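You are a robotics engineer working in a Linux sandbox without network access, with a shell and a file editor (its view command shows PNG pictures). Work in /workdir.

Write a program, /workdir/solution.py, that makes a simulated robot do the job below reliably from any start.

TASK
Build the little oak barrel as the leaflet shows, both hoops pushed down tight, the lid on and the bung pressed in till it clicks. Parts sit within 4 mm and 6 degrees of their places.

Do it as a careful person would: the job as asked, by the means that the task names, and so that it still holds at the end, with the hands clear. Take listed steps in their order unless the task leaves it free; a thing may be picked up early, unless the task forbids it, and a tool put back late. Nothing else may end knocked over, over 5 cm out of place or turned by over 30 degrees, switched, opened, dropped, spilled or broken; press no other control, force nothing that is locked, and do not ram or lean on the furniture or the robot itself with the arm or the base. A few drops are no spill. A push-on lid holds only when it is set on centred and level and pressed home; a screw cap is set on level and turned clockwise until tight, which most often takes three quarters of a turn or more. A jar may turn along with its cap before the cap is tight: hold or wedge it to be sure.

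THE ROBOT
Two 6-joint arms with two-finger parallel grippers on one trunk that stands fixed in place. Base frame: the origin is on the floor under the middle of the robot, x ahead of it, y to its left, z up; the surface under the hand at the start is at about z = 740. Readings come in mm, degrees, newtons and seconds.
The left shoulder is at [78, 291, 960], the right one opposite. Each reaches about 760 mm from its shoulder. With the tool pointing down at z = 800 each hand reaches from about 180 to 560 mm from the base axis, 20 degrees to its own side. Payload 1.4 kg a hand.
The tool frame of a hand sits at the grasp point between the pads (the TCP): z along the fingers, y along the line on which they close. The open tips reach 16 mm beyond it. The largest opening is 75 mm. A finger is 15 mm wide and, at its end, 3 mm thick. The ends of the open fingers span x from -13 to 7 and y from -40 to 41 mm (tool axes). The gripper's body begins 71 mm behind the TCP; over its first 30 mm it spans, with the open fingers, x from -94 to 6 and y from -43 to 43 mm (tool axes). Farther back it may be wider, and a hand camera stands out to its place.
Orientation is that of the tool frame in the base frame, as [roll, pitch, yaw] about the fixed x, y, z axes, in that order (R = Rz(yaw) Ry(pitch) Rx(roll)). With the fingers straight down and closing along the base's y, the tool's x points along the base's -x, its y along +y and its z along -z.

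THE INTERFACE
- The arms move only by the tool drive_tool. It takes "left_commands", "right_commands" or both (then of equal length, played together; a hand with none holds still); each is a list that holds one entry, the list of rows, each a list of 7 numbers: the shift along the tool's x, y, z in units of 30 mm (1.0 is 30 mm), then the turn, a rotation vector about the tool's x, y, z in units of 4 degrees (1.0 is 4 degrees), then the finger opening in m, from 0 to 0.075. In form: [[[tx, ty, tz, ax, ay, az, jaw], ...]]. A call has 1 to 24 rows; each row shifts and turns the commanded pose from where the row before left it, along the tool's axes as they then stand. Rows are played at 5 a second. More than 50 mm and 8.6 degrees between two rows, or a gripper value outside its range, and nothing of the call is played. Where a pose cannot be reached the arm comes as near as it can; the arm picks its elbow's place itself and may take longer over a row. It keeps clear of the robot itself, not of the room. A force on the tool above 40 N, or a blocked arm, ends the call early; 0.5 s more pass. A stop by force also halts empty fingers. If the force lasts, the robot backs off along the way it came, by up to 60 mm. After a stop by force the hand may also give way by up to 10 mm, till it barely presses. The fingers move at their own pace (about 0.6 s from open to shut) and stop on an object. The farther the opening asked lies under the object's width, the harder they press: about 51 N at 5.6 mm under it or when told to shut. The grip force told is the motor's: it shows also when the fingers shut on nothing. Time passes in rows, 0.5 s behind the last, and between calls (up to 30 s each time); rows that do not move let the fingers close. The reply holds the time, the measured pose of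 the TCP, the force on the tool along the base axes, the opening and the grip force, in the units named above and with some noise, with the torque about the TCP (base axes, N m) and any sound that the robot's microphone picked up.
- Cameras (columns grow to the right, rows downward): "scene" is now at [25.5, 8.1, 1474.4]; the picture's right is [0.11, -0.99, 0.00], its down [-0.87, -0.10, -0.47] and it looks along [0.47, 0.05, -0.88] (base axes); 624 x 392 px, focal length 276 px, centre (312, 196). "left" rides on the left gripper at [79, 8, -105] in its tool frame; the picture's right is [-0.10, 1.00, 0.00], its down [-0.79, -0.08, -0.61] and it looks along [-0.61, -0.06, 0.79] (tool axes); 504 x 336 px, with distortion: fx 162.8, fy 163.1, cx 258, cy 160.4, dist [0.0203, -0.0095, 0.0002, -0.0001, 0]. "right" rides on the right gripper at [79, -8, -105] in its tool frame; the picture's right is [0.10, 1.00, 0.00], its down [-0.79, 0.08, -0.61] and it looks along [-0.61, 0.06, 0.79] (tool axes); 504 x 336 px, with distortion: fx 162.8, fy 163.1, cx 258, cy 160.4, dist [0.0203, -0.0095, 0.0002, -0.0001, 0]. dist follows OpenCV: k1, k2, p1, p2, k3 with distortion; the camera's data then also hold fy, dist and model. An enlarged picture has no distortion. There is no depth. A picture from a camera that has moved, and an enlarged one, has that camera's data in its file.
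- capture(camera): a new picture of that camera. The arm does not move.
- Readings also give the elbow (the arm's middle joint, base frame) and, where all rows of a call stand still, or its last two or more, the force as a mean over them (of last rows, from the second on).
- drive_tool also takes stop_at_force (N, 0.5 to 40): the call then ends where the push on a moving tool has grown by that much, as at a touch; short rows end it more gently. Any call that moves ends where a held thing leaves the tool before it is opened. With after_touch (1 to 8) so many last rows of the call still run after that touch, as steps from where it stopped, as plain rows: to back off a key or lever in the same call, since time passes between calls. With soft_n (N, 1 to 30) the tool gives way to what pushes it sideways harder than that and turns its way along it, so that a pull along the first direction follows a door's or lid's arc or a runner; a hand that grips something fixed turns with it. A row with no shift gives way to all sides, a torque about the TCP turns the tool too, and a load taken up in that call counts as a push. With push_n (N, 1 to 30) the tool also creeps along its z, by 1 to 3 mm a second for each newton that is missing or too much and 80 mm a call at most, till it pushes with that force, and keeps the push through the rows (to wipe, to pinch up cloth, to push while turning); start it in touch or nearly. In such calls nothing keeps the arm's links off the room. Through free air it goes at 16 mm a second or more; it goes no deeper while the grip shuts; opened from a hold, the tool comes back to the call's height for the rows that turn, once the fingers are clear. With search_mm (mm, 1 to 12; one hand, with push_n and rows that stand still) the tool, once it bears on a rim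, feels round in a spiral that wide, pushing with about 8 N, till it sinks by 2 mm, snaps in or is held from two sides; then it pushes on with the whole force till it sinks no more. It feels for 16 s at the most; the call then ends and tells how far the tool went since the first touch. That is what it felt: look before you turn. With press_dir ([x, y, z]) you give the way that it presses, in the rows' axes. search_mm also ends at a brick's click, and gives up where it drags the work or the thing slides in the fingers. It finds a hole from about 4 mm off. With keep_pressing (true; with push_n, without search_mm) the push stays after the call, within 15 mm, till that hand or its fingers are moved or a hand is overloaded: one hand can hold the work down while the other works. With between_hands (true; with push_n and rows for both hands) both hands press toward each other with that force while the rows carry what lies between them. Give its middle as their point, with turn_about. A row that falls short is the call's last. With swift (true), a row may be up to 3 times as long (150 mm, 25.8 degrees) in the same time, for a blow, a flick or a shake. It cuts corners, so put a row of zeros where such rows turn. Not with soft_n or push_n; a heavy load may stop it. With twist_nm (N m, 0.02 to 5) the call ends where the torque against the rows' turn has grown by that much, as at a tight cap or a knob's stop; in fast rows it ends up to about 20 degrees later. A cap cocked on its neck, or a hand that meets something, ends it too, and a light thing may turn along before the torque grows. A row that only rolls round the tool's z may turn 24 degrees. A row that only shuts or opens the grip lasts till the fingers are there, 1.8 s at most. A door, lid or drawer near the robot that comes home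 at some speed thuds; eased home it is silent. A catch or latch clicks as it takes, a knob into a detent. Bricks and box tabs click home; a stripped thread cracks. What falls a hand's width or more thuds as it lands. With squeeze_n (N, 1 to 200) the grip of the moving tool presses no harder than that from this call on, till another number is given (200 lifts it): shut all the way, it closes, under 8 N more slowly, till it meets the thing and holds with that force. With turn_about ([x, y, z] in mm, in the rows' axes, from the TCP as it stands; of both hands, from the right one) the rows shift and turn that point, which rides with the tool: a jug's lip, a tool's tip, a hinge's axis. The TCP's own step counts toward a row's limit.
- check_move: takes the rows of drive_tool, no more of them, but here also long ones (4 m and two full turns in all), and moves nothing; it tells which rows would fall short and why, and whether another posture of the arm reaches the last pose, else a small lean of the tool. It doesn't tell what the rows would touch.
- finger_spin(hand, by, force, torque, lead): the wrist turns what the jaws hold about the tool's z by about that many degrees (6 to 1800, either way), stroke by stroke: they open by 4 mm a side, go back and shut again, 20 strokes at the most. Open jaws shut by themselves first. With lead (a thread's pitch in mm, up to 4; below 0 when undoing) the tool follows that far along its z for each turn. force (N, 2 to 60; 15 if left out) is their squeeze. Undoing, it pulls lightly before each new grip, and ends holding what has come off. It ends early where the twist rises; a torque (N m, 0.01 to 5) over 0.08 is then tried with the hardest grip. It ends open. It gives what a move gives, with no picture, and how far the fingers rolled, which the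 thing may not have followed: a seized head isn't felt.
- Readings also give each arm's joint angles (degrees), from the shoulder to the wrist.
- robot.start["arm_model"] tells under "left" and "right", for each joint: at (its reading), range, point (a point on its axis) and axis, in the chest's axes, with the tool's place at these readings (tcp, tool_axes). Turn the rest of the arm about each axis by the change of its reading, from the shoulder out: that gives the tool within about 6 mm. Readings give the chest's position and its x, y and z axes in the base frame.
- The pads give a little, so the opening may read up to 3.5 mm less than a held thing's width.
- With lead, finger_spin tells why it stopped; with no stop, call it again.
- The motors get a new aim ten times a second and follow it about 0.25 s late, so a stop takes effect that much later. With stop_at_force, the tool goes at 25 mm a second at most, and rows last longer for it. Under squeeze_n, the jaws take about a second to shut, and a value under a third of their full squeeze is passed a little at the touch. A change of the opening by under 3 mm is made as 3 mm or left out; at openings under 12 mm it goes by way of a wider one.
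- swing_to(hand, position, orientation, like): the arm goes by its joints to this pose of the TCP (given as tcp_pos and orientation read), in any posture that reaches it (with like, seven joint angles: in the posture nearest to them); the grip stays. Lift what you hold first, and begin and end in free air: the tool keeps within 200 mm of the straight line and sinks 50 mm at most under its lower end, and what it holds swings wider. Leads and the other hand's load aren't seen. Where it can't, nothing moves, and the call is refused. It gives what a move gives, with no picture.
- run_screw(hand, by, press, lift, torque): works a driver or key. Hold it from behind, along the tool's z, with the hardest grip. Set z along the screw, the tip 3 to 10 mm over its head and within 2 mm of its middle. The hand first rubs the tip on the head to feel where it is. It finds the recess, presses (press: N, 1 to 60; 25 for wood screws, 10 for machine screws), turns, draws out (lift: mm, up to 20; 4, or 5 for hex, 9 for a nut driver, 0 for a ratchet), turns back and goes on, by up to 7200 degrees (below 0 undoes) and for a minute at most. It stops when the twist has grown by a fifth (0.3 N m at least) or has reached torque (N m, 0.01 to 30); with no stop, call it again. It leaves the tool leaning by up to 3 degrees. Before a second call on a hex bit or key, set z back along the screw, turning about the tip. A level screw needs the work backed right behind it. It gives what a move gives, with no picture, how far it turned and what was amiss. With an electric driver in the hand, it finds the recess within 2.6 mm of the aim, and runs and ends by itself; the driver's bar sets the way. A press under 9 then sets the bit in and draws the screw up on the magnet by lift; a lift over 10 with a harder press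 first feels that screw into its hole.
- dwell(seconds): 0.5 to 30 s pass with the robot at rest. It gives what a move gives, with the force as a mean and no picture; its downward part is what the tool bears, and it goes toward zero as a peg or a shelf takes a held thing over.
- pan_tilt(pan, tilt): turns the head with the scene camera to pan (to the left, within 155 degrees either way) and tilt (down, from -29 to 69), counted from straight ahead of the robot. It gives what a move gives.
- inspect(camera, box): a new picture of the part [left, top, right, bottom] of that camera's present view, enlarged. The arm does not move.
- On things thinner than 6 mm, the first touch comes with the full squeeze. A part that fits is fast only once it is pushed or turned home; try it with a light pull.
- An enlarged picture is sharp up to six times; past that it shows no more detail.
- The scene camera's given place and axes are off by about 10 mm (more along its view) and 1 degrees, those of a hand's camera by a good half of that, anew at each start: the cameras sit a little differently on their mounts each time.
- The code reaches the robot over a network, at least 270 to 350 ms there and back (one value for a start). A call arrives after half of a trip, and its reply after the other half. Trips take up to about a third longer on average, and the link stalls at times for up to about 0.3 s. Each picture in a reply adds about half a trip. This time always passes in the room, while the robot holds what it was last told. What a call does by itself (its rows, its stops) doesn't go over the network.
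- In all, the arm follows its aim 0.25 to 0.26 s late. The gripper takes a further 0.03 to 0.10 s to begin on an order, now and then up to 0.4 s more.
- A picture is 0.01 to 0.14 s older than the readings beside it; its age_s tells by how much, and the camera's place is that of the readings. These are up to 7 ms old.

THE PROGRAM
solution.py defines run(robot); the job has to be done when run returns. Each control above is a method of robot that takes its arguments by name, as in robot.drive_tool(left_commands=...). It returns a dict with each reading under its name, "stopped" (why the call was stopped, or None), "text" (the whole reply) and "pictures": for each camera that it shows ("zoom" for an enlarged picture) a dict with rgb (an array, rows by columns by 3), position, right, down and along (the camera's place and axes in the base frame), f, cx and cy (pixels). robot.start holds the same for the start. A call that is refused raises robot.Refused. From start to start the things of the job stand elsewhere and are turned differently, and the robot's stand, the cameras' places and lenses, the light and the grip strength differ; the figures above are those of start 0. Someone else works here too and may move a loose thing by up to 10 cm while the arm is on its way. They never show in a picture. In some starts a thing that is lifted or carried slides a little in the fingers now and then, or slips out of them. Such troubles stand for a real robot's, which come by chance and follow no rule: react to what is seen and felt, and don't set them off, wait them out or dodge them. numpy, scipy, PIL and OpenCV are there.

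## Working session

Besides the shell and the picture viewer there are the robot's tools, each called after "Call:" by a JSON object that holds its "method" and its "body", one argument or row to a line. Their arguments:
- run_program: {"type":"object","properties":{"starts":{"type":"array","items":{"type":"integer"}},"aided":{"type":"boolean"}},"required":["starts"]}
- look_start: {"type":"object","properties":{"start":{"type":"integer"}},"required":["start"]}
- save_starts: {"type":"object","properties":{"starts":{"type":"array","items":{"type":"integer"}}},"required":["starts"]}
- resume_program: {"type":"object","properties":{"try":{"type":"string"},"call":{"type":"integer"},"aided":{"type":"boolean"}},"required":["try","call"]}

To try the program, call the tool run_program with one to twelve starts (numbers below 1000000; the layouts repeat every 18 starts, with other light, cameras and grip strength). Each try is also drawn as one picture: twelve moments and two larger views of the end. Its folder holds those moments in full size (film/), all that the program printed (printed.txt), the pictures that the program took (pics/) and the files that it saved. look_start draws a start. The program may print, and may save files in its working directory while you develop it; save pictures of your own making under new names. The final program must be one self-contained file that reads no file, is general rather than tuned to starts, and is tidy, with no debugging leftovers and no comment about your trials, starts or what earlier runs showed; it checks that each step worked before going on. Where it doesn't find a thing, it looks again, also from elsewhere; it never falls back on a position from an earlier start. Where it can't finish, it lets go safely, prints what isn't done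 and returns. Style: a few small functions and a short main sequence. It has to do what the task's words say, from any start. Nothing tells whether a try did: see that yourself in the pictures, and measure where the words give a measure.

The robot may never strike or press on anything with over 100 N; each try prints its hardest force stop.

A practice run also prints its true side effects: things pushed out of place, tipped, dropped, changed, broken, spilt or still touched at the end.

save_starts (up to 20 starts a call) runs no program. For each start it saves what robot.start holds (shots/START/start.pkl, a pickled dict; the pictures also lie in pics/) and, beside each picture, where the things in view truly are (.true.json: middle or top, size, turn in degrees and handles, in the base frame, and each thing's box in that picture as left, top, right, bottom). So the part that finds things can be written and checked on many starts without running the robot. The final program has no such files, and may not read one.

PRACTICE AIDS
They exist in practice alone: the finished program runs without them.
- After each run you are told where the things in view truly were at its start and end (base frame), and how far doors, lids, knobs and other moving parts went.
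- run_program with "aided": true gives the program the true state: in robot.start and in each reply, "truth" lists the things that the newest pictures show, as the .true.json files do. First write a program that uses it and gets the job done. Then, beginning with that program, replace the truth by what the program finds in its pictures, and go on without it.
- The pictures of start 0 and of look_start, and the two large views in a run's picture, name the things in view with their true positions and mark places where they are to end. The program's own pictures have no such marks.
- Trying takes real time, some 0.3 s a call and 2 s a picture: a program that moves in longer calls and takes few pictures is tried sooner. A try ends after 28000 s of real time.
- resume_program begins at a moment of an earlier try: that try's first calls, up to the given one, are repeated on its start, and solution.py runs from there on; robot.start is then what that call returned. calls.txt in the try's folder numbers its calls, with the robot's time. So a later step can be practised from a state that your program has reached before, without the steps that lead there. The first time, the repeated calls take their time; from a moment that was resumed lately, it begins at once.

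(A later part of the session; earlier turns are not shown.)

```bash
cd /workdir/dev; ls; wc -l *.py; cat final.sh mk.sh res.py; tail -30 ../solution.py
```

```text
b1.py
c1.py
c2.py
c3.py
c4.py
c5.py
cal4.pkl
chaos.py
col.py
core.py
cov.py
dbg.py
drops.py
e1.py
e10.py
e11.py
e2.py
e3.py
e4.py
e5.py
e6.py
e7.py
e8.py
e9.py
ed.py
f1.py
f2.py
f3.py
f4.py
f5.py
f6.py
final.sh
find.py
full.py
g1.py
g2.py
h1.py
h2.py
h3.py
h4.py
head.py
hull.py
job.py
kin0.py
l1.py
l2.py
lib.py
m1.py
main.py
mk.sh
move0.py
off.py
old
p1.py
p2.py
p3.py
p4.py
parts.py
plan.py
probe.py
res.py
res.sh
resume_main.py
rig.py
s1.py
s2.py
s3.py
shape.py
t1.py
t10.py
t11.py
t12.py
t13.py
t14.py
t15.py
t16.py
t2.py
t3.py
t4.py
t5.py
t6.py
t7.py
t8.py
t9.py
undefined.py
v1.py
v2.py
v3.py
v4.py
v5.py
v6.py
vis.py
w4.pkl
wb.py
world.py
    12 b1.py
    33 c1.py
    25 c2.py
    22 c3.py
    13 c4.py
    12 c5.py
    37 chaos.py
    14 col.py
   109 core.py
    24 cov.py
   184 dbg.py
    10 drops.py
    32 e1.py
    10 e10.py
    14 e11.py
    26 e2.py
    12 e3.py
    12 e4.py
     8 e5.py
    15 e6.py
    13 e7.py
    10 e8.py
     7 e9.py
    14 ed.py
    14 f1.py
    38 f2.py
    11 f3.py
    24 f4.py
    15 f5.py
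    19 f6.py
   205 find.py
    14 full.py
    14 g1.py
    11 g2.py
    22 h1.py
    14 h2.py
    16 h3.py
    22 h4.py
     6 head.py
    30 hull.py
   498 job.py
    34 kin0.py
    10 l1.py
    15 l2.py
    32 lib.py
    13 m1.py
    22 main.py
   105 move0.py
     5 off.py
     9 p1.py
    24 p2.py
    25 p3.py
    31 p4.py
    47 parts.py
   261 plan.py
    23 probe.py
    30 res.py
    27 resume_main.py
   129 rig.py
    10 s1.py
    16 s2.py
    26 s3.py
    55 shape.py
     7 t1.py
    15 t10.py
    19 t11.py
     5 t12.py
    39 t13.py
    12 t14.py
    31 t15.py
    12 t16.py
    18 t2.py
     7 t3.py
    29 t4.py
    14 t5.py
    25 t6.py
    11 t7.py
    11 t8.py
     5 t9.py
    13 undefined.py
     5 v1.py
    21 v2.py
    17 v3.py
    20 v4.py
    21 v5.py
    24 v6.py
   134 vis.py
    16 wb.py
   192 world.py
  3313 total
#!/bin/bash
cd /workdir/dev; cat head.py core.py vis.py parts.py world.py find.py plan.py rig.py job.py main.py | grep -v '# dev$' > ../solution.py; python3 undefined.py ../solution.py; wc ../solution.py
#!/bin/bash
cd /workdir/dev; cat core.py vis.py parts.py world.py find.py plan.py rig.py job.py dbg.py $1 > ../solution.py; python3 -c "import ast;ast.parse(open('../solution.py').read())"
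#!/usr/bin/env python3
"""res.py 'run:ck[:stop[:chaos[:seed]]]' ..."""
import sys, os, pickle, subprocess
rows = []
for a in sys.argv[1:]:
    run, ck, stop, chaos, seed = (a.split(';') + [''] * 5)[:5]
    p = f'/workdir/runs/{run}/ck_{ck}.pkl'
    assert os.path.exists(p), p
    r = pickle.load(open(p, 'rb'))[1]['reply']
    rows.append(f"    ({[*r['left_tcp_pos'], *r['right_tcp_pos'], r['time_s']]}, '{p}', lambda rig, full: {stop or False}, lambda rig, name: {chaos or 0}, {seed or 0}),")
open('/workdir/dev/resume_main.py', 'w').write('\n\nRESUMES = [\n' + '\n'.join(rows) + '''
]


def run(robot):
    s = robot.start
    _, path, stop, chaos, seed = min(RESUMES, key=lambda r: np.abs(np.array(r[0]) - [*s['left_tcp_pos'], *s['right_tcp_pos'], s['time_s']]).sum())
    print(path)
    rig = begin(robot, path)
    CUR['keep'] = 'all'
    CUR['rng'], CUR['drops'], CUR['chaos'] = np.random.default_rng(seed), 0, chaos
    global undone
    full = undone
    undone = lambda rig: [] if stop(rig, full) else full(rig)
    if 'ck_t' in path:
        recover(rig)
    build(rig)
    print(full(rig))
''')
subprocess.run('./mk.sh resume_main.py && python3 undefined.py ../solution.py && echo built', shell=True, cwd='/workdir/dev')


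Rig.picture = picture


RESUMES = [
    ([313.6, 333.8, 955.8, 323.1, -148.0, 958.3, 321.1], '/workdir/runs/052_start1002/ck_t191.pkl', lambda rig, full: len(free_slots(rig.world)) < 5, lambda rig, name: 0, 0),
    ([305.6, 338.2, 956.9, 379.7, -160.7, 846.1, 472.6], '/workdir/runs/052_start1003/ck_t270.pkl', lambda rig, full: len(free_slots(rig.world)) < 4, lambda rig, name: 0, 0),
    ([303.8, 334.9, 955.8, 320.8, -146.0, 955.5, 342.9], '/workdir/runs/052_start1009/ck_t190.pkl', lambda rig, full: len(free_slots(rig.world)) < 5, lambda rig, name: 0, 0),
    ([304.2, 342.7, 958.3, 310.1, -336.0, 958.7, 939.1], '/workdir/runs/052_start1000/ck_t542.pkl', lambda rig, full: False, lambda rig, name: 0, 0),
    ([316.2, 339.2, 955.8, 314.5, -336.7, 958.8, 168.9], '/workdir/runs/052_start1008/ck_101.pkl', lambda rig, full: 'foot' not in full(rig), lambda rig, name: 0, 0),
    ([304.7, 339.0, 958.2, 245.5, -150.6, 845.1, 1091.5], '/workdir/runs/052_start1011/ck_t628.pkl', lambda rig, full: False, lambda rig, name: 0, 0),
    ([300.5, 338.1, 957.6, 309.0, -339.3, 959.4, 1210.1], '/workdir/runs/052_start1011/ck_t686.pkl', lambda rig, full: False, lambda rig, name: 0, 0),
]


def run(robot):
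    s = robot.start
    _, path, stop, chaos, seed = min(RESUMES, key=lambda r: np.abs(np.array(r[0]) - [*s['left_tcp_pos'], *s['right_tcp_pos'], s['time_s']]).sum())
    print(path)
    rig = begin(robot, path)
    CUR['keep'] = 'all'
    CUR['rng'], CUR['drops'], CUR['chaos'] = np.random.default_rng(seed), 0, chaos
    global undone
    full = undone
    undone = lambda rig: [] if stop(rig, full) else full(rig)
    if 'ck_t' in path:
        recover(rig)
    build(rig)
    print(full(rig))
```

Call:
{"method": "resume_program", "body": {
  "try": "052_start1000",
  "call": 542
}}

```text
start 1000: the program ran to its end; ended at 1072 s after 76 calls; force stops 0; side effects: none; picture: runs/057_start1000/film.png
truly, at the start (base frame, mm): barrel foot middle [453.0, 156.0, 752.0], turned -108.0 degrees; oak stave middle [283.0, 11.0, 751.0], turned -169.0 degrees; oak stave middle [293.0, -87.0, 751.0], turned -152.0 degrees; oak stave middle [268.0, -178.0, 751.0], turned -166.0 degrees; oak stave middle [292.0, -304.0, 751.0], turned 150.0 degrees; oak stave middle [277.0, 241.0, 751.0], turned -158.0 degrees; oak stave middle [261.0, 339.0, 751.0], turned -136.0 degrees; oak stave middle [275.0, 423.0, 751.0], turned 122.0 degrees; oak stave middle [259.0, 515.0, 751.0], turned 172.0 degrees; large hoop middle [493.0, 313.0, 748.0], turned -180.0 degrees; small hoop middle [464.0, 490.0, 748.0], turned 175.0 degrees; barrel lid middle [455.0, -18.0, 755.0], turned -95.0 degrees; cork bung middle [407.0, -190.0, 755.0], turned 13.0 degrees; barrel leaflet middle [688.0, 95.0, 873.0], turned -89.0 degrees
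truly, at the end (base frame, mm): barrel foot middle [324.0, 3.0, 752.0], turned -111.0 degrees; oak stave middle [373.0, -16.0, 824.0], turned -21.0 degrees; oak stave middle [305.0, -46.0, 824.0], turned -111.0 degrees; oak stave middle [346.0, -46.0, 824.0], turned -66.0 degrees; oak stave middle [276.0, -19.0, 824.0], turned -156.0 degrees; oak stave middle [372.0, 24.0, 824.0], turned 24.0 degrees; oak stave middle [343.0, 52.0, 824.0], turned 69.0 degrees; oak stave middle [303.0, 51.0, 824.0], turned 114.0 degrees; oak stave middle [275.0, 22.0, 824.0], turned 159.0 degrees; large hoop middle [324.0, 3.0, 866.0], turned 68.0 degrees; small hoop middle [324.0, 3.0, 890.0], turned 76.0 degrees; barrel lid middle [325.0, 1.0, 912.0], turned -20.0 degrees; cork bung middle [325.0, 1.0, 917.0], turned -98.0 degrees; folded teal t-shirt middle [353.0, -631.0, 771.0], turned -89.0 degrees; folded teal t-shirt middle [345.0, -627.0, 750.0], turned -91.0 degrees
/workdir/runs/052_start1000/ck_t542.pkl
[]
```

```bash
cd /workdir/dev; cat head.py core.py vis.py parts.py world.py
```

```text
"""Builds the oak barrel: foot, eight staves, large hoop, small hoop, lid and bung.

The arms' readings are some millimetres and degrees off, so every picture is used to fit the outlines of the parts
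and of the fingers, and one Kalman filter keeps the errors of arms and cameras together with the parts' poses.
Lengths are in mm, angles in degrees, and poses are 4 x 4 matrices in the base frame unless another is named.
"""
import numpy as np
import cv2
from scipy.spatial.distance import cdist
from scipy.spatial.transform import Rotation as Rot


# ---- Poses and the arms' kinematics

SIDE = {'left': 1, 'right': -1}
Q_LOW = np.array([-148, -88, 2, -88, 2, -118.])
Q_HIGH = np.array([173, 118, 175, 88, 178, 118.])
TABLE = 740.


def unit(v):
    v = np.asarray(v, float)
    return v / np.linalg.norm(v, axis=-1, keepdims=True)


def pose(R=np.eye(3), p=(0, 0, 0)):
    T = np.eye(4)
    T[:3, :3], T[:3, 3] = R, p
    return T


def shift(x=0., y=0., z=0.):
    return pose(p=(x, y, z))


def turn(axis, degrees):
    c, s = np.cos(np.radians(degrees)), np.sin(np.radians(degrees))
    i, j = {'x': (1, 2), 'y': (2, 0), 'z': (0, 1)}[axis]
    T = np.eye(4)
    T[i, i], T[i, j], T[j, i], T[j, j] = c, -s, s, c
    return T


def inv(T):
    return pose(T[:3, :3].T, -T[:3, :3].T @ T[:3, 3])


def apply(T, points):
    return np.asarray(points, float) @ T[:3, :3].T + T[:3, 3]


def to_vec(T):
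    """Shift in mm and rotation vector in degrees."""
    return np.r_[T[:3, 3], np.degrees(Rot.from_matrix(T[:3, :3]).as_rotvec())]


def from_vec(v):
    return pose(cv2.Rodrigues(np.radians(np.asarray(v[3:6], float)))[0], v[:3])


def links(hand, q):
    s = SIDE[hand]
    shoulder = shift(60, 300 * s, 960) @ turn('z', -s * q[0]) @ shift(20)
    elbow = shoulder @ turn('y', q[1]) @ shift(z=264)
    wrist = elbow @ turn('y', q[2]) @ shift(-60, 0, 245)
    palm = wrist @ turn('y', q[3]) @ shift(z=74) @ turn('x', s * (90 - q[4])) @ turn('z', -s * q[5])
    return shoulder, elbow, wrist, palm, palm @ shift(44, 0, 166.3)


def fk(hand, q):
    return links(hand, q)[-1]


def ik(hand, T):
    s = SIDE[hand]
    w = apply(T, (-44, 0, -166.3)) - (60, 300 * s, 960)
    yaw = np.degrees(np.arctan2(w[1], w[0]))
    z = turn('z', -yaw)[:3, :3] @ T[:3, 2]
    pitch = np.arctan2(z[0], z[2]) % (2 * np.pi)
    r, h = np.hypot(w[0], w[1]) - 20 - 74 * np.sin(pitch), w[2] - 74 * np.cos(pitch)
    fore, d = np.hypot(60, 245), np.hypot(r, h)
    c = (d * d - 264 ** 2 - fore ** 2) / (2 * 264 * fore)
    if abs(c) > 1:
        return None
    bend = np.arccos(c)
    q2 = np.degrees(np.arctan2(r, h) - np.arctan2(fore * np.sin(bend), 264 + fore * np.cos(bend)))
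    q3 = np.degrees(bend + np.arctan2(60, 245))
    q = np.array([-s * yaw, q2, q3, np.degrees(pitch) - q2 - q3, 90 + s * np.degrees(np.arcsin(z[1])), 0])
    x = fk(hand, q)[:3, :3].T @ T[:3, 0]
    q[5] = -s * np.degrees(np.arctan2(x[1], x[0]))
    return q


def margin(hand, T):
    q = ik(hand, T)
    if q is None:
        return -99.
    return min((q - Q_LOW).min(), (Q_HIGH - q).min(), q[2] - 25)


def cam_in_tool(hand):
    s = SIDE[hand]
    along = unit([-.609, -.0597 * s, .791])
    right = unit(np.cross(np.cross(along, [-.0976 * s, .995, 0]), along))
    return pose(np.c_[right, np.cross(along, right), along], (79, 8 * s, -105.5))


def down(x, y, z, yaw=0., pitch=0.):
    """Fingers down with the camera behind them, heading yaw, and swung forward by pitch."""
    return shift(x, y, z) @ turn('z', yaw) @ turn('y', 180 - pitch)


def between(A, B, t):
    v = to_vec(inv(A) @ B)
    return A @ from_vec(v * t)


# ---- Outlines in pictures

WOOD, IRON, DARK, HIDDEN = 1, 2, 3, 4


class Mesh:
    """A surface lofted through rings of points, of one material."""

    def __init__(self, rings, material):
        V = np.asarray(rings, float)
        B, D = np.roll(V, -1, 1), np.roll(V, -1, 0)
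        self.V, self.material = V, material
        self.quads = np.stack([V, B, np.roll(B, -1, 0), D], 2)
        self.middle = self.quads.mean(2)
        self.normal = np.cross(self.quads[:, :, 2] - V, D - B)
        self.normal *= np.sign((self.normal * (self.middle - V.mean((0, 1)))).sum())

    def outline(self, eye):
        """Ends of the edges that lie between a face turned to the eye and one turned away."""
        front = (self.normal * (eye - self.middle)).sum(2) > 0
        a, b = front != np.roll(front, 1, 0), front != np.roll(front, 1, 1)
        return front, np.r_[self.quads[a][:, [0, 1]], self.quads[b][:, [0, 3]]]


def lathe(profile, material, n=48, sides=None):
    a = np.arange(n) * 2 * np.pi / n
    k = 1 if sides is None else 1 / np.cos((a + np.pi / sides) % (2 * np.pi / sides) - np.pi / sides)
    return Mesh([np.c_[r * k * np.cos(a), r * k * np.sin(a), np.full(n, z)] for r, z in profile], material)


def block(low, high, material):
    (x0, y0, z0), (x1, y1, z1) = low, high
    ring = np.array([(x0, y0), (x1, y0), (x1, y1), (x0, y1)], float)
    mid = np.tile(ring.mean(0), (4, 1))
    return Mesh([np.c_[r, np.full(4, z)] for r, z in ((mid, z0), (ring, z0), (ring, z1), (mid, z1))], material)


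def colour_cast(rgb):
    """How much redder than in white light the green mat looks in a picture."""
    r, g, b = np.moveaxis(np.log(cv2.GaussianBlur(rgb.astype(np.float32), (0, 0), 1.5) + 10), 2, 0)
    mat = (2 * g - r - b > .25) & (np.abs(r - g + .17) < .3) & (g > 3.8)
    return float(np.median((r - g)[mat])) + .2 if mat.any() else 0.


class View:
    """A picture, with its redness (wood above 0, the mat below, iron near 0)."""

    def __init__(self, pic, cast):
        self.f, self.centre = pic['f'], np.array([pic['cx'], pic['cy']]) - .5
        self.rgb = pic['rgb']  # dev
        rgb = cv2.GaussianBlur(pic['rgb'].astype(np.float32), (0, 0), .7)
        self.size = rgb.shape[:2]
        r, g, b = np.moveaxis(np.log(rgb + 10), 2, 0)
        tone = r - g + (g - b) / 2 * np.clip((rgb[..., 0] - 190) / 40, 0, 1)
        self.tone = (tone - cast).astype(np.float32)
        self.red = (rgb[..., 0] * np.exp(-cast) - rgb[..., 1]).astype(np.float32)
        self.light = rgb.mean(2)

    def project(self, P):
        return self.f * P[..., :2] / np.maximum(P[..., 2:], 1) + self.centre


def sample(image, uv, border=cv2.BORDER_REPLICATE, kind=cv2.INTER_LINEAR):
    uv = uv.astype(np.float32).reshape(len(uv), -1, 2)
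    return cv2.remap(image, uv[..., 0], uv[..., 1], kind, borderMode=border)


def render(view, things):
    """Label picture of [(mesh, pose in the camera's frame)]: 0 or a mesh's number from 1 on."""
    polygons, depth, label = [], [], []
    for k, (mesh, T) in enumerate(things):
        front, _ = mesh.outline(inv(T)[:3, 3])
        Q = apply(T, mesh.quads[front])
        Q = Q[Q[..., 2].min(1) > 20]
        polygons += list(np.round(view.project(Q) * 16).astype(np.int32))
        depth += list(np.linalg.norm(Q.mean(1), axis=1))
        label += [k + 1] * len(Q)
    image = np.zeros(view.size, np.uint8)
    for i in np.argsort(depth)[::-1]:
        cv2.fillConvexPoly(image, polygons[i], label[i], shift=4)
    return image


def edges(view, things, count):
    """Points on the visible outline of the first meshes: their mesh, place on it, outward normal and sign of the step in redness."""
    image = render(view, things)
    material = np.array([0] + [m.material for m, _ in things])
    found = []
    for k, (mesh, T) in enumerate(things[:count]):
        E = mesh.outline(inv(T)[:3, 3])[1]
        length = np.linalg.norm(E[:, 1] - E[:, 0], axis=1)
        n = np.round(length / 2.5).astype(int) + (length > 0.5) * (length < 1.25)
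        i = np.repeat(np.arange(len(E)), n)
        if not len(i):
            continue
        t = np.concatenate([(np.arange(m) + .5) / m for m in n if m])[:, None]
        P = E[i, 0] * (1 - t) + E[i, 1] * t
        uv, ends = view.project(apply(T, P)), view.project(apply(T, E[i]))
        normal = unit((ends[:, 1] - ends[:, 0])[:, ::-1] * [1, -1] + 1e-9)
        a, b = sample(image, uv[:, None] + normal[:, None] * [[-2.5], [2.5]], kind=cv2.INTER_NEAREST).T
        normal[b == k + 1] *= -1
        beyond = material[np.where(a == k + 1, b, a)]
        ok = ((a == k + 1) != (b == k + 1)) & np.isin(beyond, {WOOD: [0, IRON, DARK], IRON: [0, WOOD]}.get(mesh.material, []))
        ok &= (uv > 4).all(1) & (uv < np.array(view.size[::-1]) - 5).all(1)
        found.append(np.c_[np.full(len(P), k), P, uv, normal, np.full(len(P), mesh.material), beyond][ok])
    return np.concatenate(found) if found else np.zeros((0, 10))


def match(view, E, reach):
    """How far along its normal each outline point lies from the picture's edge (nan where there is none)."""
    t = np.arange(-int(reach) - 3, int(reach) + 4)
    uv = E[:, None, 4:6] + E[:, None, 6:8] * t[:, None]
    across = E[:, None, 6:8][..., ::-1] * [1, -1]
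    tone, red = (sum(sample(m, uv + across * s) for s in (-1.5, 0, 1.5)) / 3 for m in (view.tone, view.red))
    wood, to_wood = (E[:, 8:9] == WOOD), (E[:, 9:10] == WOOD)
    inside, outside = tone[:, :-6], tone[:, 6:]
    within, without = red[:, :-6], red[:, 6:]
    dull = (within > .55 * without) & ((inside < .2) | (within < -.5 * without)) & (outside < -.08)
    plain = np.where(E[:, 9:10] > 0, without < .5 * within, outside < .17)
    fits = np.where(wood, (inside > .17) & plain, np.where(to_wood, (within < .4 * without) & (outside > .17), dull))
    step = (red[:, :-2] - red[:, 2:]) * np.where(to_wood, -1, 1)
    score = np.maximum(step[:, 2:-2], 0) ** .5 * fits * (step[:, 2:-2] >= np.maximum(step[:, 1:-3], step[:, 3:-1])) * (step[:, 2:-2] > 1.5)
    best = np.argmax(score * np.exp(-.7 * (t[3:-3] / reach) ** 2), 1)
    i = np.arange(len(E))
    a, b, c = (step[i, best + d] for d in (1, 2, 3))
    return np.where(score[i, best] > 0, t[best + 3] + (a - c) / (2 * np.minimum(a - 2 * b + c, -1e-6)), np.nan)


def telling(view, E):
    """Which outline points could be seen at all: iron shows only against wood or the mat."""
    tone = sample(view.tone, E[:, None, 4:6] + E[:, None, 6:8] * 4)[:, 0]
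    return (E[:, 8] != IRON) | (E[:, 9] == WOOD) | (tone < -.08)


# ---- The shapes of the parts and of the robot

def stave_radius(z):
    return 64 - 12 * (z / 80) ** 2


def loft(rings, material):
    rings = np.array(rings, float)
    return Mesh([0 * rings[0] + rings[0].mean(0), *rings, 0 * rings[0] + rings[-1].mean(0)], material)


def stave_meshes():
    """A stave, with x outward and z along it, and its charred inside."""
    a = np.radians(np.linspace(-22.5, 22.5, 7))
    wood, char = [], []
    for z in (-80, -69, -58.5, -44, -30.5, -15, 0, 15, 30.5, 44, 58.5, 69, 80):
        inner = np.interp(abs(z), [30.5, 58.5], [51.5, 42]) * np.array([(1, np.tan(a[-1])), (1, -np.tan(a[-1]))])
        wood.append(np.c_[np.r_[stave_radius(z) * np.c_[np.cos(a), np.sin(a)], inner] - (53, 0), np.full(9, z)])
        char.append(wood[-1][[-2, -1, -1, -2]] - np.outer([.2, .2, .1, .1], [1, 0, 0]))
    return [loft(wood, WOOD), loft(char[2:-2], DARK)]


SHAPES = {
    'stave': stave_meshes(),
    'foot': [lathe([(0, 0), (54, 0), (60, 25), (58.5, 25), (53.2, 4), (0, 4)], IRON), lathe([(0, 4.5), (41.7, 4.5), (41.7, 25.4), (0, 25.4)], WOOD, sides=8)],
    'large hoop': [lathe([(62.1, 0), (64.2, 0), (61.5, 17), (59.4, 17)], IRON)],
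    'small hoop': [lathe([(58.3, 0), (60.3, 0), (56.1, 16.2), (54, 16.2)], IRON)],
    'lid': [lathe([(12, 0), (39, 0), (40, 7), (52.2, 7), (52.2, 15.4), (12, 15.4)], WOOD), lathe([(0, -1), (12, -1), (12, 0), (0, 0)], DARK),
            *(block((s * 32.2 - 5.3, -31.4, 15.4), (s * 32.2 + 5.3, 31.4, 29.6), WOOD) for s in (1, -1))],
    'bung': [lathe([(0, 0), (10, 0), (11.4, 2), (11.5, 10.8), (14.5, 10.8), (15.5, 28), (13.9, 30), (0, 30)], WOOD, 32)],
}
POINTS = {kind: np.unique(np.concatenate([m.V[:, ::-(-m.V.shape[1] // 24)].reshape(-1, 3) for m in meshes if m.material != DARK]), axis=0) for kind, meshes in SHAPES.items()}
PLAY = [1, 1, 1, .25, .25, .25]


def finger(side):
    rows = ((16, -4.5, 6.4, .1, 2.5, 1.5), (13, -6.7, 7, 0, 3.1, 2.5), (1, -17.2, 7.2, 0, 5.2, 5), (-12, -28.7, 7.8, .8, 7.2, 12),
            (-30, -44, 9.6, 1.8, 12.7, 22), (-45, -58, 11, 2.5, 18, 28))
    return loft([np.array([(a, i, z), (b, i, z), (b, t, z), (a, u, z)]) * (1, side, 1) for z, a, b, i, t, u in rows], IRON)


FINGERS = {s: finger(s) for s in (1, -1)}
LIMBS = [(1, block((-40, -45, 0), (40, 45, 290), HIDDEN)), (2, block((-95, -40, -30), (-20, 40, 250), HIDDEN)),
         (3, block((-35, -40, -35), (75, 40, 110), HIDDEN)), (5, block((-35, -35, 0), (35, 35, 90), HIDDEN)),
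         (5, block((-50, -50, 85), (48, 50, 112), HIDDEN))]


# ---- The estimate of where everything is

JOINT_AXES = 'zyyyxz'


def joint_steps(hand, q):
    s = SIDE[hand]
    return [turn('z', -s * q[0]), shift(20) @ turn('y', q[1]), shift(z=264) @ turn('y', q[2]),
            shift(-60, 0, 245) @ turn('y', q[3]), shift(z=74) @ turn('x', s * (90 - q[4])), turn('z', -s * q[5])]


class World:
    """Where everything truly is: one Kalman filter over the errors of the arms and cameras and the poses of the parts."""

    def __init__(self):
        self.local, self.parent, self.slot, self.P = {}, {}, {}, np.zeros((0, 0))
        self.q, self.gap, self.head, self.lifted = {}, {}, np.eye(4), set()
        self.mat, self.leaflet, self.tried = None, np.zeros((0, 4)), []
        self.add('scene', np.eye(4), [8, 8, 12, 1, 1, 1])
        for hand in SIDE:
            self.add(hand + ' base', np.eye(4), [8, 8, 8, 1, 1, 1])
            for i, axis in enumerate(JOINT_AXES):
                self.add(f'{hand} {i}', np.eye(4), [1, 1, 1] + [2 if a == axis else .2 for a in 'xyz'])
            self.add(hand + ' play', np.eye(4), PLAY)
            self.add(hand + ' camera', np.eye(4), [5, 5, 8, .8, .8, .8])

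    def add(self, name, T, spread, axes=np.eye(3)):
        if name not in self.slot:
            self.slot[name] = slice(len(self.P), len(self.P) + 6)
            self.P = np.pad(self.P, (0, 6))
        self.local[name] = T
        self.P[self.slot[name]] = self.P[:, self.slot[name]] = 0
        self.loosen(name, spread, axes)

    def loosen(self, name, spread, axes=np.eye(3), pivot=(0, 0, 0)):
        A = np.block([[axes, np.radians(np.cross(pivot, axes.T).T)], [0 * axes, axes]]) * spread
        self.P[self.slot[name], self.slot[name]] += A @ A.T

    def put(self, name, T, spread, parent=None):
        """Sets a part at the pose T, with that spread along and about the base's axes, riding on parent."""
        self.add(name, inv(self.pose(parent)) @ T, spread, T[:3, :3].T)
        self.parent[name] = parent

    def turn_over(self, name, D):
        """Gives a symmetric part the frame that lies turned by D from its present one."""
        A = np.kron(np.eye(2), D[:3, :3].T)
        self.P[self.slot[name]] = A @ self.P[self.slot[name]]
        self.P[:, self.slot[name]] = self.P[:, self.slot[name]] @ A.T
        self.local[name] = self.local[name] @ D

    def attach(self, name, parent):
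        """Lets a part ride on another thing from now on, keeping what is known of where it is."""
        (T, old), (N, new) = self.chain(name), self.chain(parent)
        rows = np.zeros((6, len(self.P)))
        for sign, frames in ((1, old), (-1, new)):
            for frame, F in frames:
                D = inv(T) @ F
                R, lever = D[:3, :3], np.radians(np.cross(D[:3, 3], D[:3, :3].T).T)
                rows[:, self.slot[frame]] += sign * np.block([[R, lever], [0 * R, R]])
        self.P[self.slot[name]] = rows @ self.P
        self.P[:, self.slot[name]] = self.P @ rows.T
        self.local[name], self.parent[name] = inv(N) @ T, parent

    def moved(self, hand, q, gap):
        keep = np.exp(-(np.abs(q - self.q.get(hand, q)).max() / 40) ** .7)
        name = hand + ' play'
        self.local[name] = from_vec(keep * to_vec(self.local[name]))
        self.P[self.slot[name]] *= keep
        self.P[:, self.slot[name]] *= keep
        self.loosen(name, np.sqrt(1 - keep ** 2) * np.array(PLAY))
        self.q[hand], self.gap[hand] = q, gap

    def chain(self, name, q=None):
        """The pose of a hand, camera or part, and the uncertain frames that it hangs on."""
        if name is None:
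            return np.eye(4), []
        if name in SIDE:
            steps = list(zip([f'{name} {i}' for i in range(6)], joint_steps(name, self.q[name] if q is None else q)))
            steps.insert(4, (name + ' play', np.eye(4)))
            T, frames = np.eye(4), []
            for frame, step in [(name + ' base', shift(60, 300 * SIDE[name], 960))] + steps:
                T = T @ step @ self.local[frame]
                frames.append((frame, T))
            return T @ shift(44, 0, 166.3), frames
        if name == 'scene':
            T, frames = self.head, []
        elif name.endswith(' camera'):
            T, frames = self.chain(name[:-7])
            T = T @ cam_in_tool(name[:-7])
        else:
            T, frames = self.chain(self.parent[name])
        T = T @ self.local[name]
        return T, frames + [(name, T)]

    def pose(self, name):
        return self.chain(name)[0]

    def points(self, name):
        return apply(self.pose(name), POINTS[kind_of(name)])

    def on(self, parent):
        return [n for n, p in self.parent.items() if p == parent]

    def held(self):
        return [n for hand in SIDE for n in self.on(hand)]

    def reading_for(self, hand, T):
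        """The pose that the hand must read to be truly at T."""
        R = T
        for _ in range(3):
            q = ik(hand, R)
            if q is None:
                break
            R = R @ inv(self.chain(hand, q)[0]) @ T
        return R

    def things(self, sought):
        """All meshes with their poses and the frames they hang on, those sought first."""
        out = []
        for name in list(sought) + [n for n in [*self.parent, *SIDE] if n not in sought]:
            T, frames = self.chain(name)
            if name in SIDE:
                out += [(name, mesh, T @ shift(y=s * self.gap[name] / 2), frames) for s, mesh in FINGERS.items()]
            else:
                out += [(name, mesh, T, frames) for mesh in SHAPES[kind_of(name)]]
        for hand in SIDE:
            frames = dict(self.chain(hand)[1])
            out += [(None, mesh, frames[f'{hand} {i}'], []) for i, mesh in LIMBS]
        return out

    def measure(self, view, camera, sought):
        """The visible outline points of the things sought, their owners, and how they shift with each unknown."""
        C, own = self.chain(camera)
        things = self.things(sought)
        E = edges(view, [(m, inv(C) @ T) for _, m, T, _ in things], sum(t[0] in sought for t in things))
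        J = np.zeros((len(E), len(self.P)))
        for k, (_, _, T, frames) in enumerate(things):
            on = E[:, 0] == k
            if not on.any():
                continue
            P = apply(T, E[on, 1:4])
            c, n = apply(inv(C), P), E[on, 6:8]
            g = np.c_[n, -(n * c[:, :2]).sum(1) / c[:, 2]] * view.f / c[:, 2:] @ C[:3, :3].T
            for sign, group in ((1, frames), (-1, own)):
                for name, F in group:
                    a = g @ F[:3, :3]
                    J[on, self.slot[name]] += sign * np.c_[a, np.radians(np.cross(apply(inv(F), P), a))]
        return E, np.array([things[int(k)][0] for k in E[:, 0]]), J

    def fit(self, view, camera, sought, reach=None):
        """Lays the outlines on the picture. Returns the new frames and covariance, and the share of each outline found."""
        before, x, P = dict(self.local), np.zeros(len(self.P)), self.P
        for last in range(14):
            E, owner, J = self.measure(view, camera, sought)
            if len(E) < 10:
                break
            if reach is None:
                reach = np.clip(2.5 * np.percentile(np.sqrt((J @ self.P * J).sum(1)), 80), 6, 70)
            d = match(view, E, reach)
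            ok = np.isfinite(d)
            used = np.abs(J).max(0) > 1e-9
            A, d, step = J[ok][:, used], d[ok], np.zeros(len(x))
            for scale in np.geomspace(reach, max(reach / 6, .5), 6):
                w = (1 + ((d - A @ step[used]) / scale) ** 2) ** -2 / max(reach / 2, 1.5) ** 2
                H = A.T @ (A * w[:, None])
                gain = self.P[:, used] @ np.linalg.inv(np.eye(len(H)) + H @ self.P[np.ix_(used, used)])
                step = gain @ (A.T @ (w * (d + A @ x[used]))) - x
            x, P = x + step, self.P - gain @ H @ self.P[used]
            self.local = {n: T @ from_vec(x[self.slot[n]]) for n, T in before.items()}
            if reach <= 3:
                break
            reach = max(reach * .65, 3)
        E, owner, _ = self.measure(view, camera, sought)
        good, counts = (np.abs(match(view, E, 3)) < 1.2, telling(view, E)) if len(E) else np.zeros((2, 0), bool)
        share = {n: good[counts & (owner == n)].mean() if (counts & (owner == n)).sum() >= 12 else None for n in sought}
        after, self.local = self.local, before
        return after, (P + P.T) / 2, share

    def see(self, view, camera, sought, least=.5):
        """Updates the filter from a picture, leaving out the things that aren't where they were thought. Returns the shares found."""
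        sought, shares = list(sought), {}
        while sought:
            local, P, share = self.fit(view, camera, sought)
            shares.update(share)
            poor = [n for n in sought if share[n] is not None and share[n] < least]
            if not poor:
                self.local, self.P = local, P
                break
            sought = [n for n in sought if n not in poor]
        return shares
```

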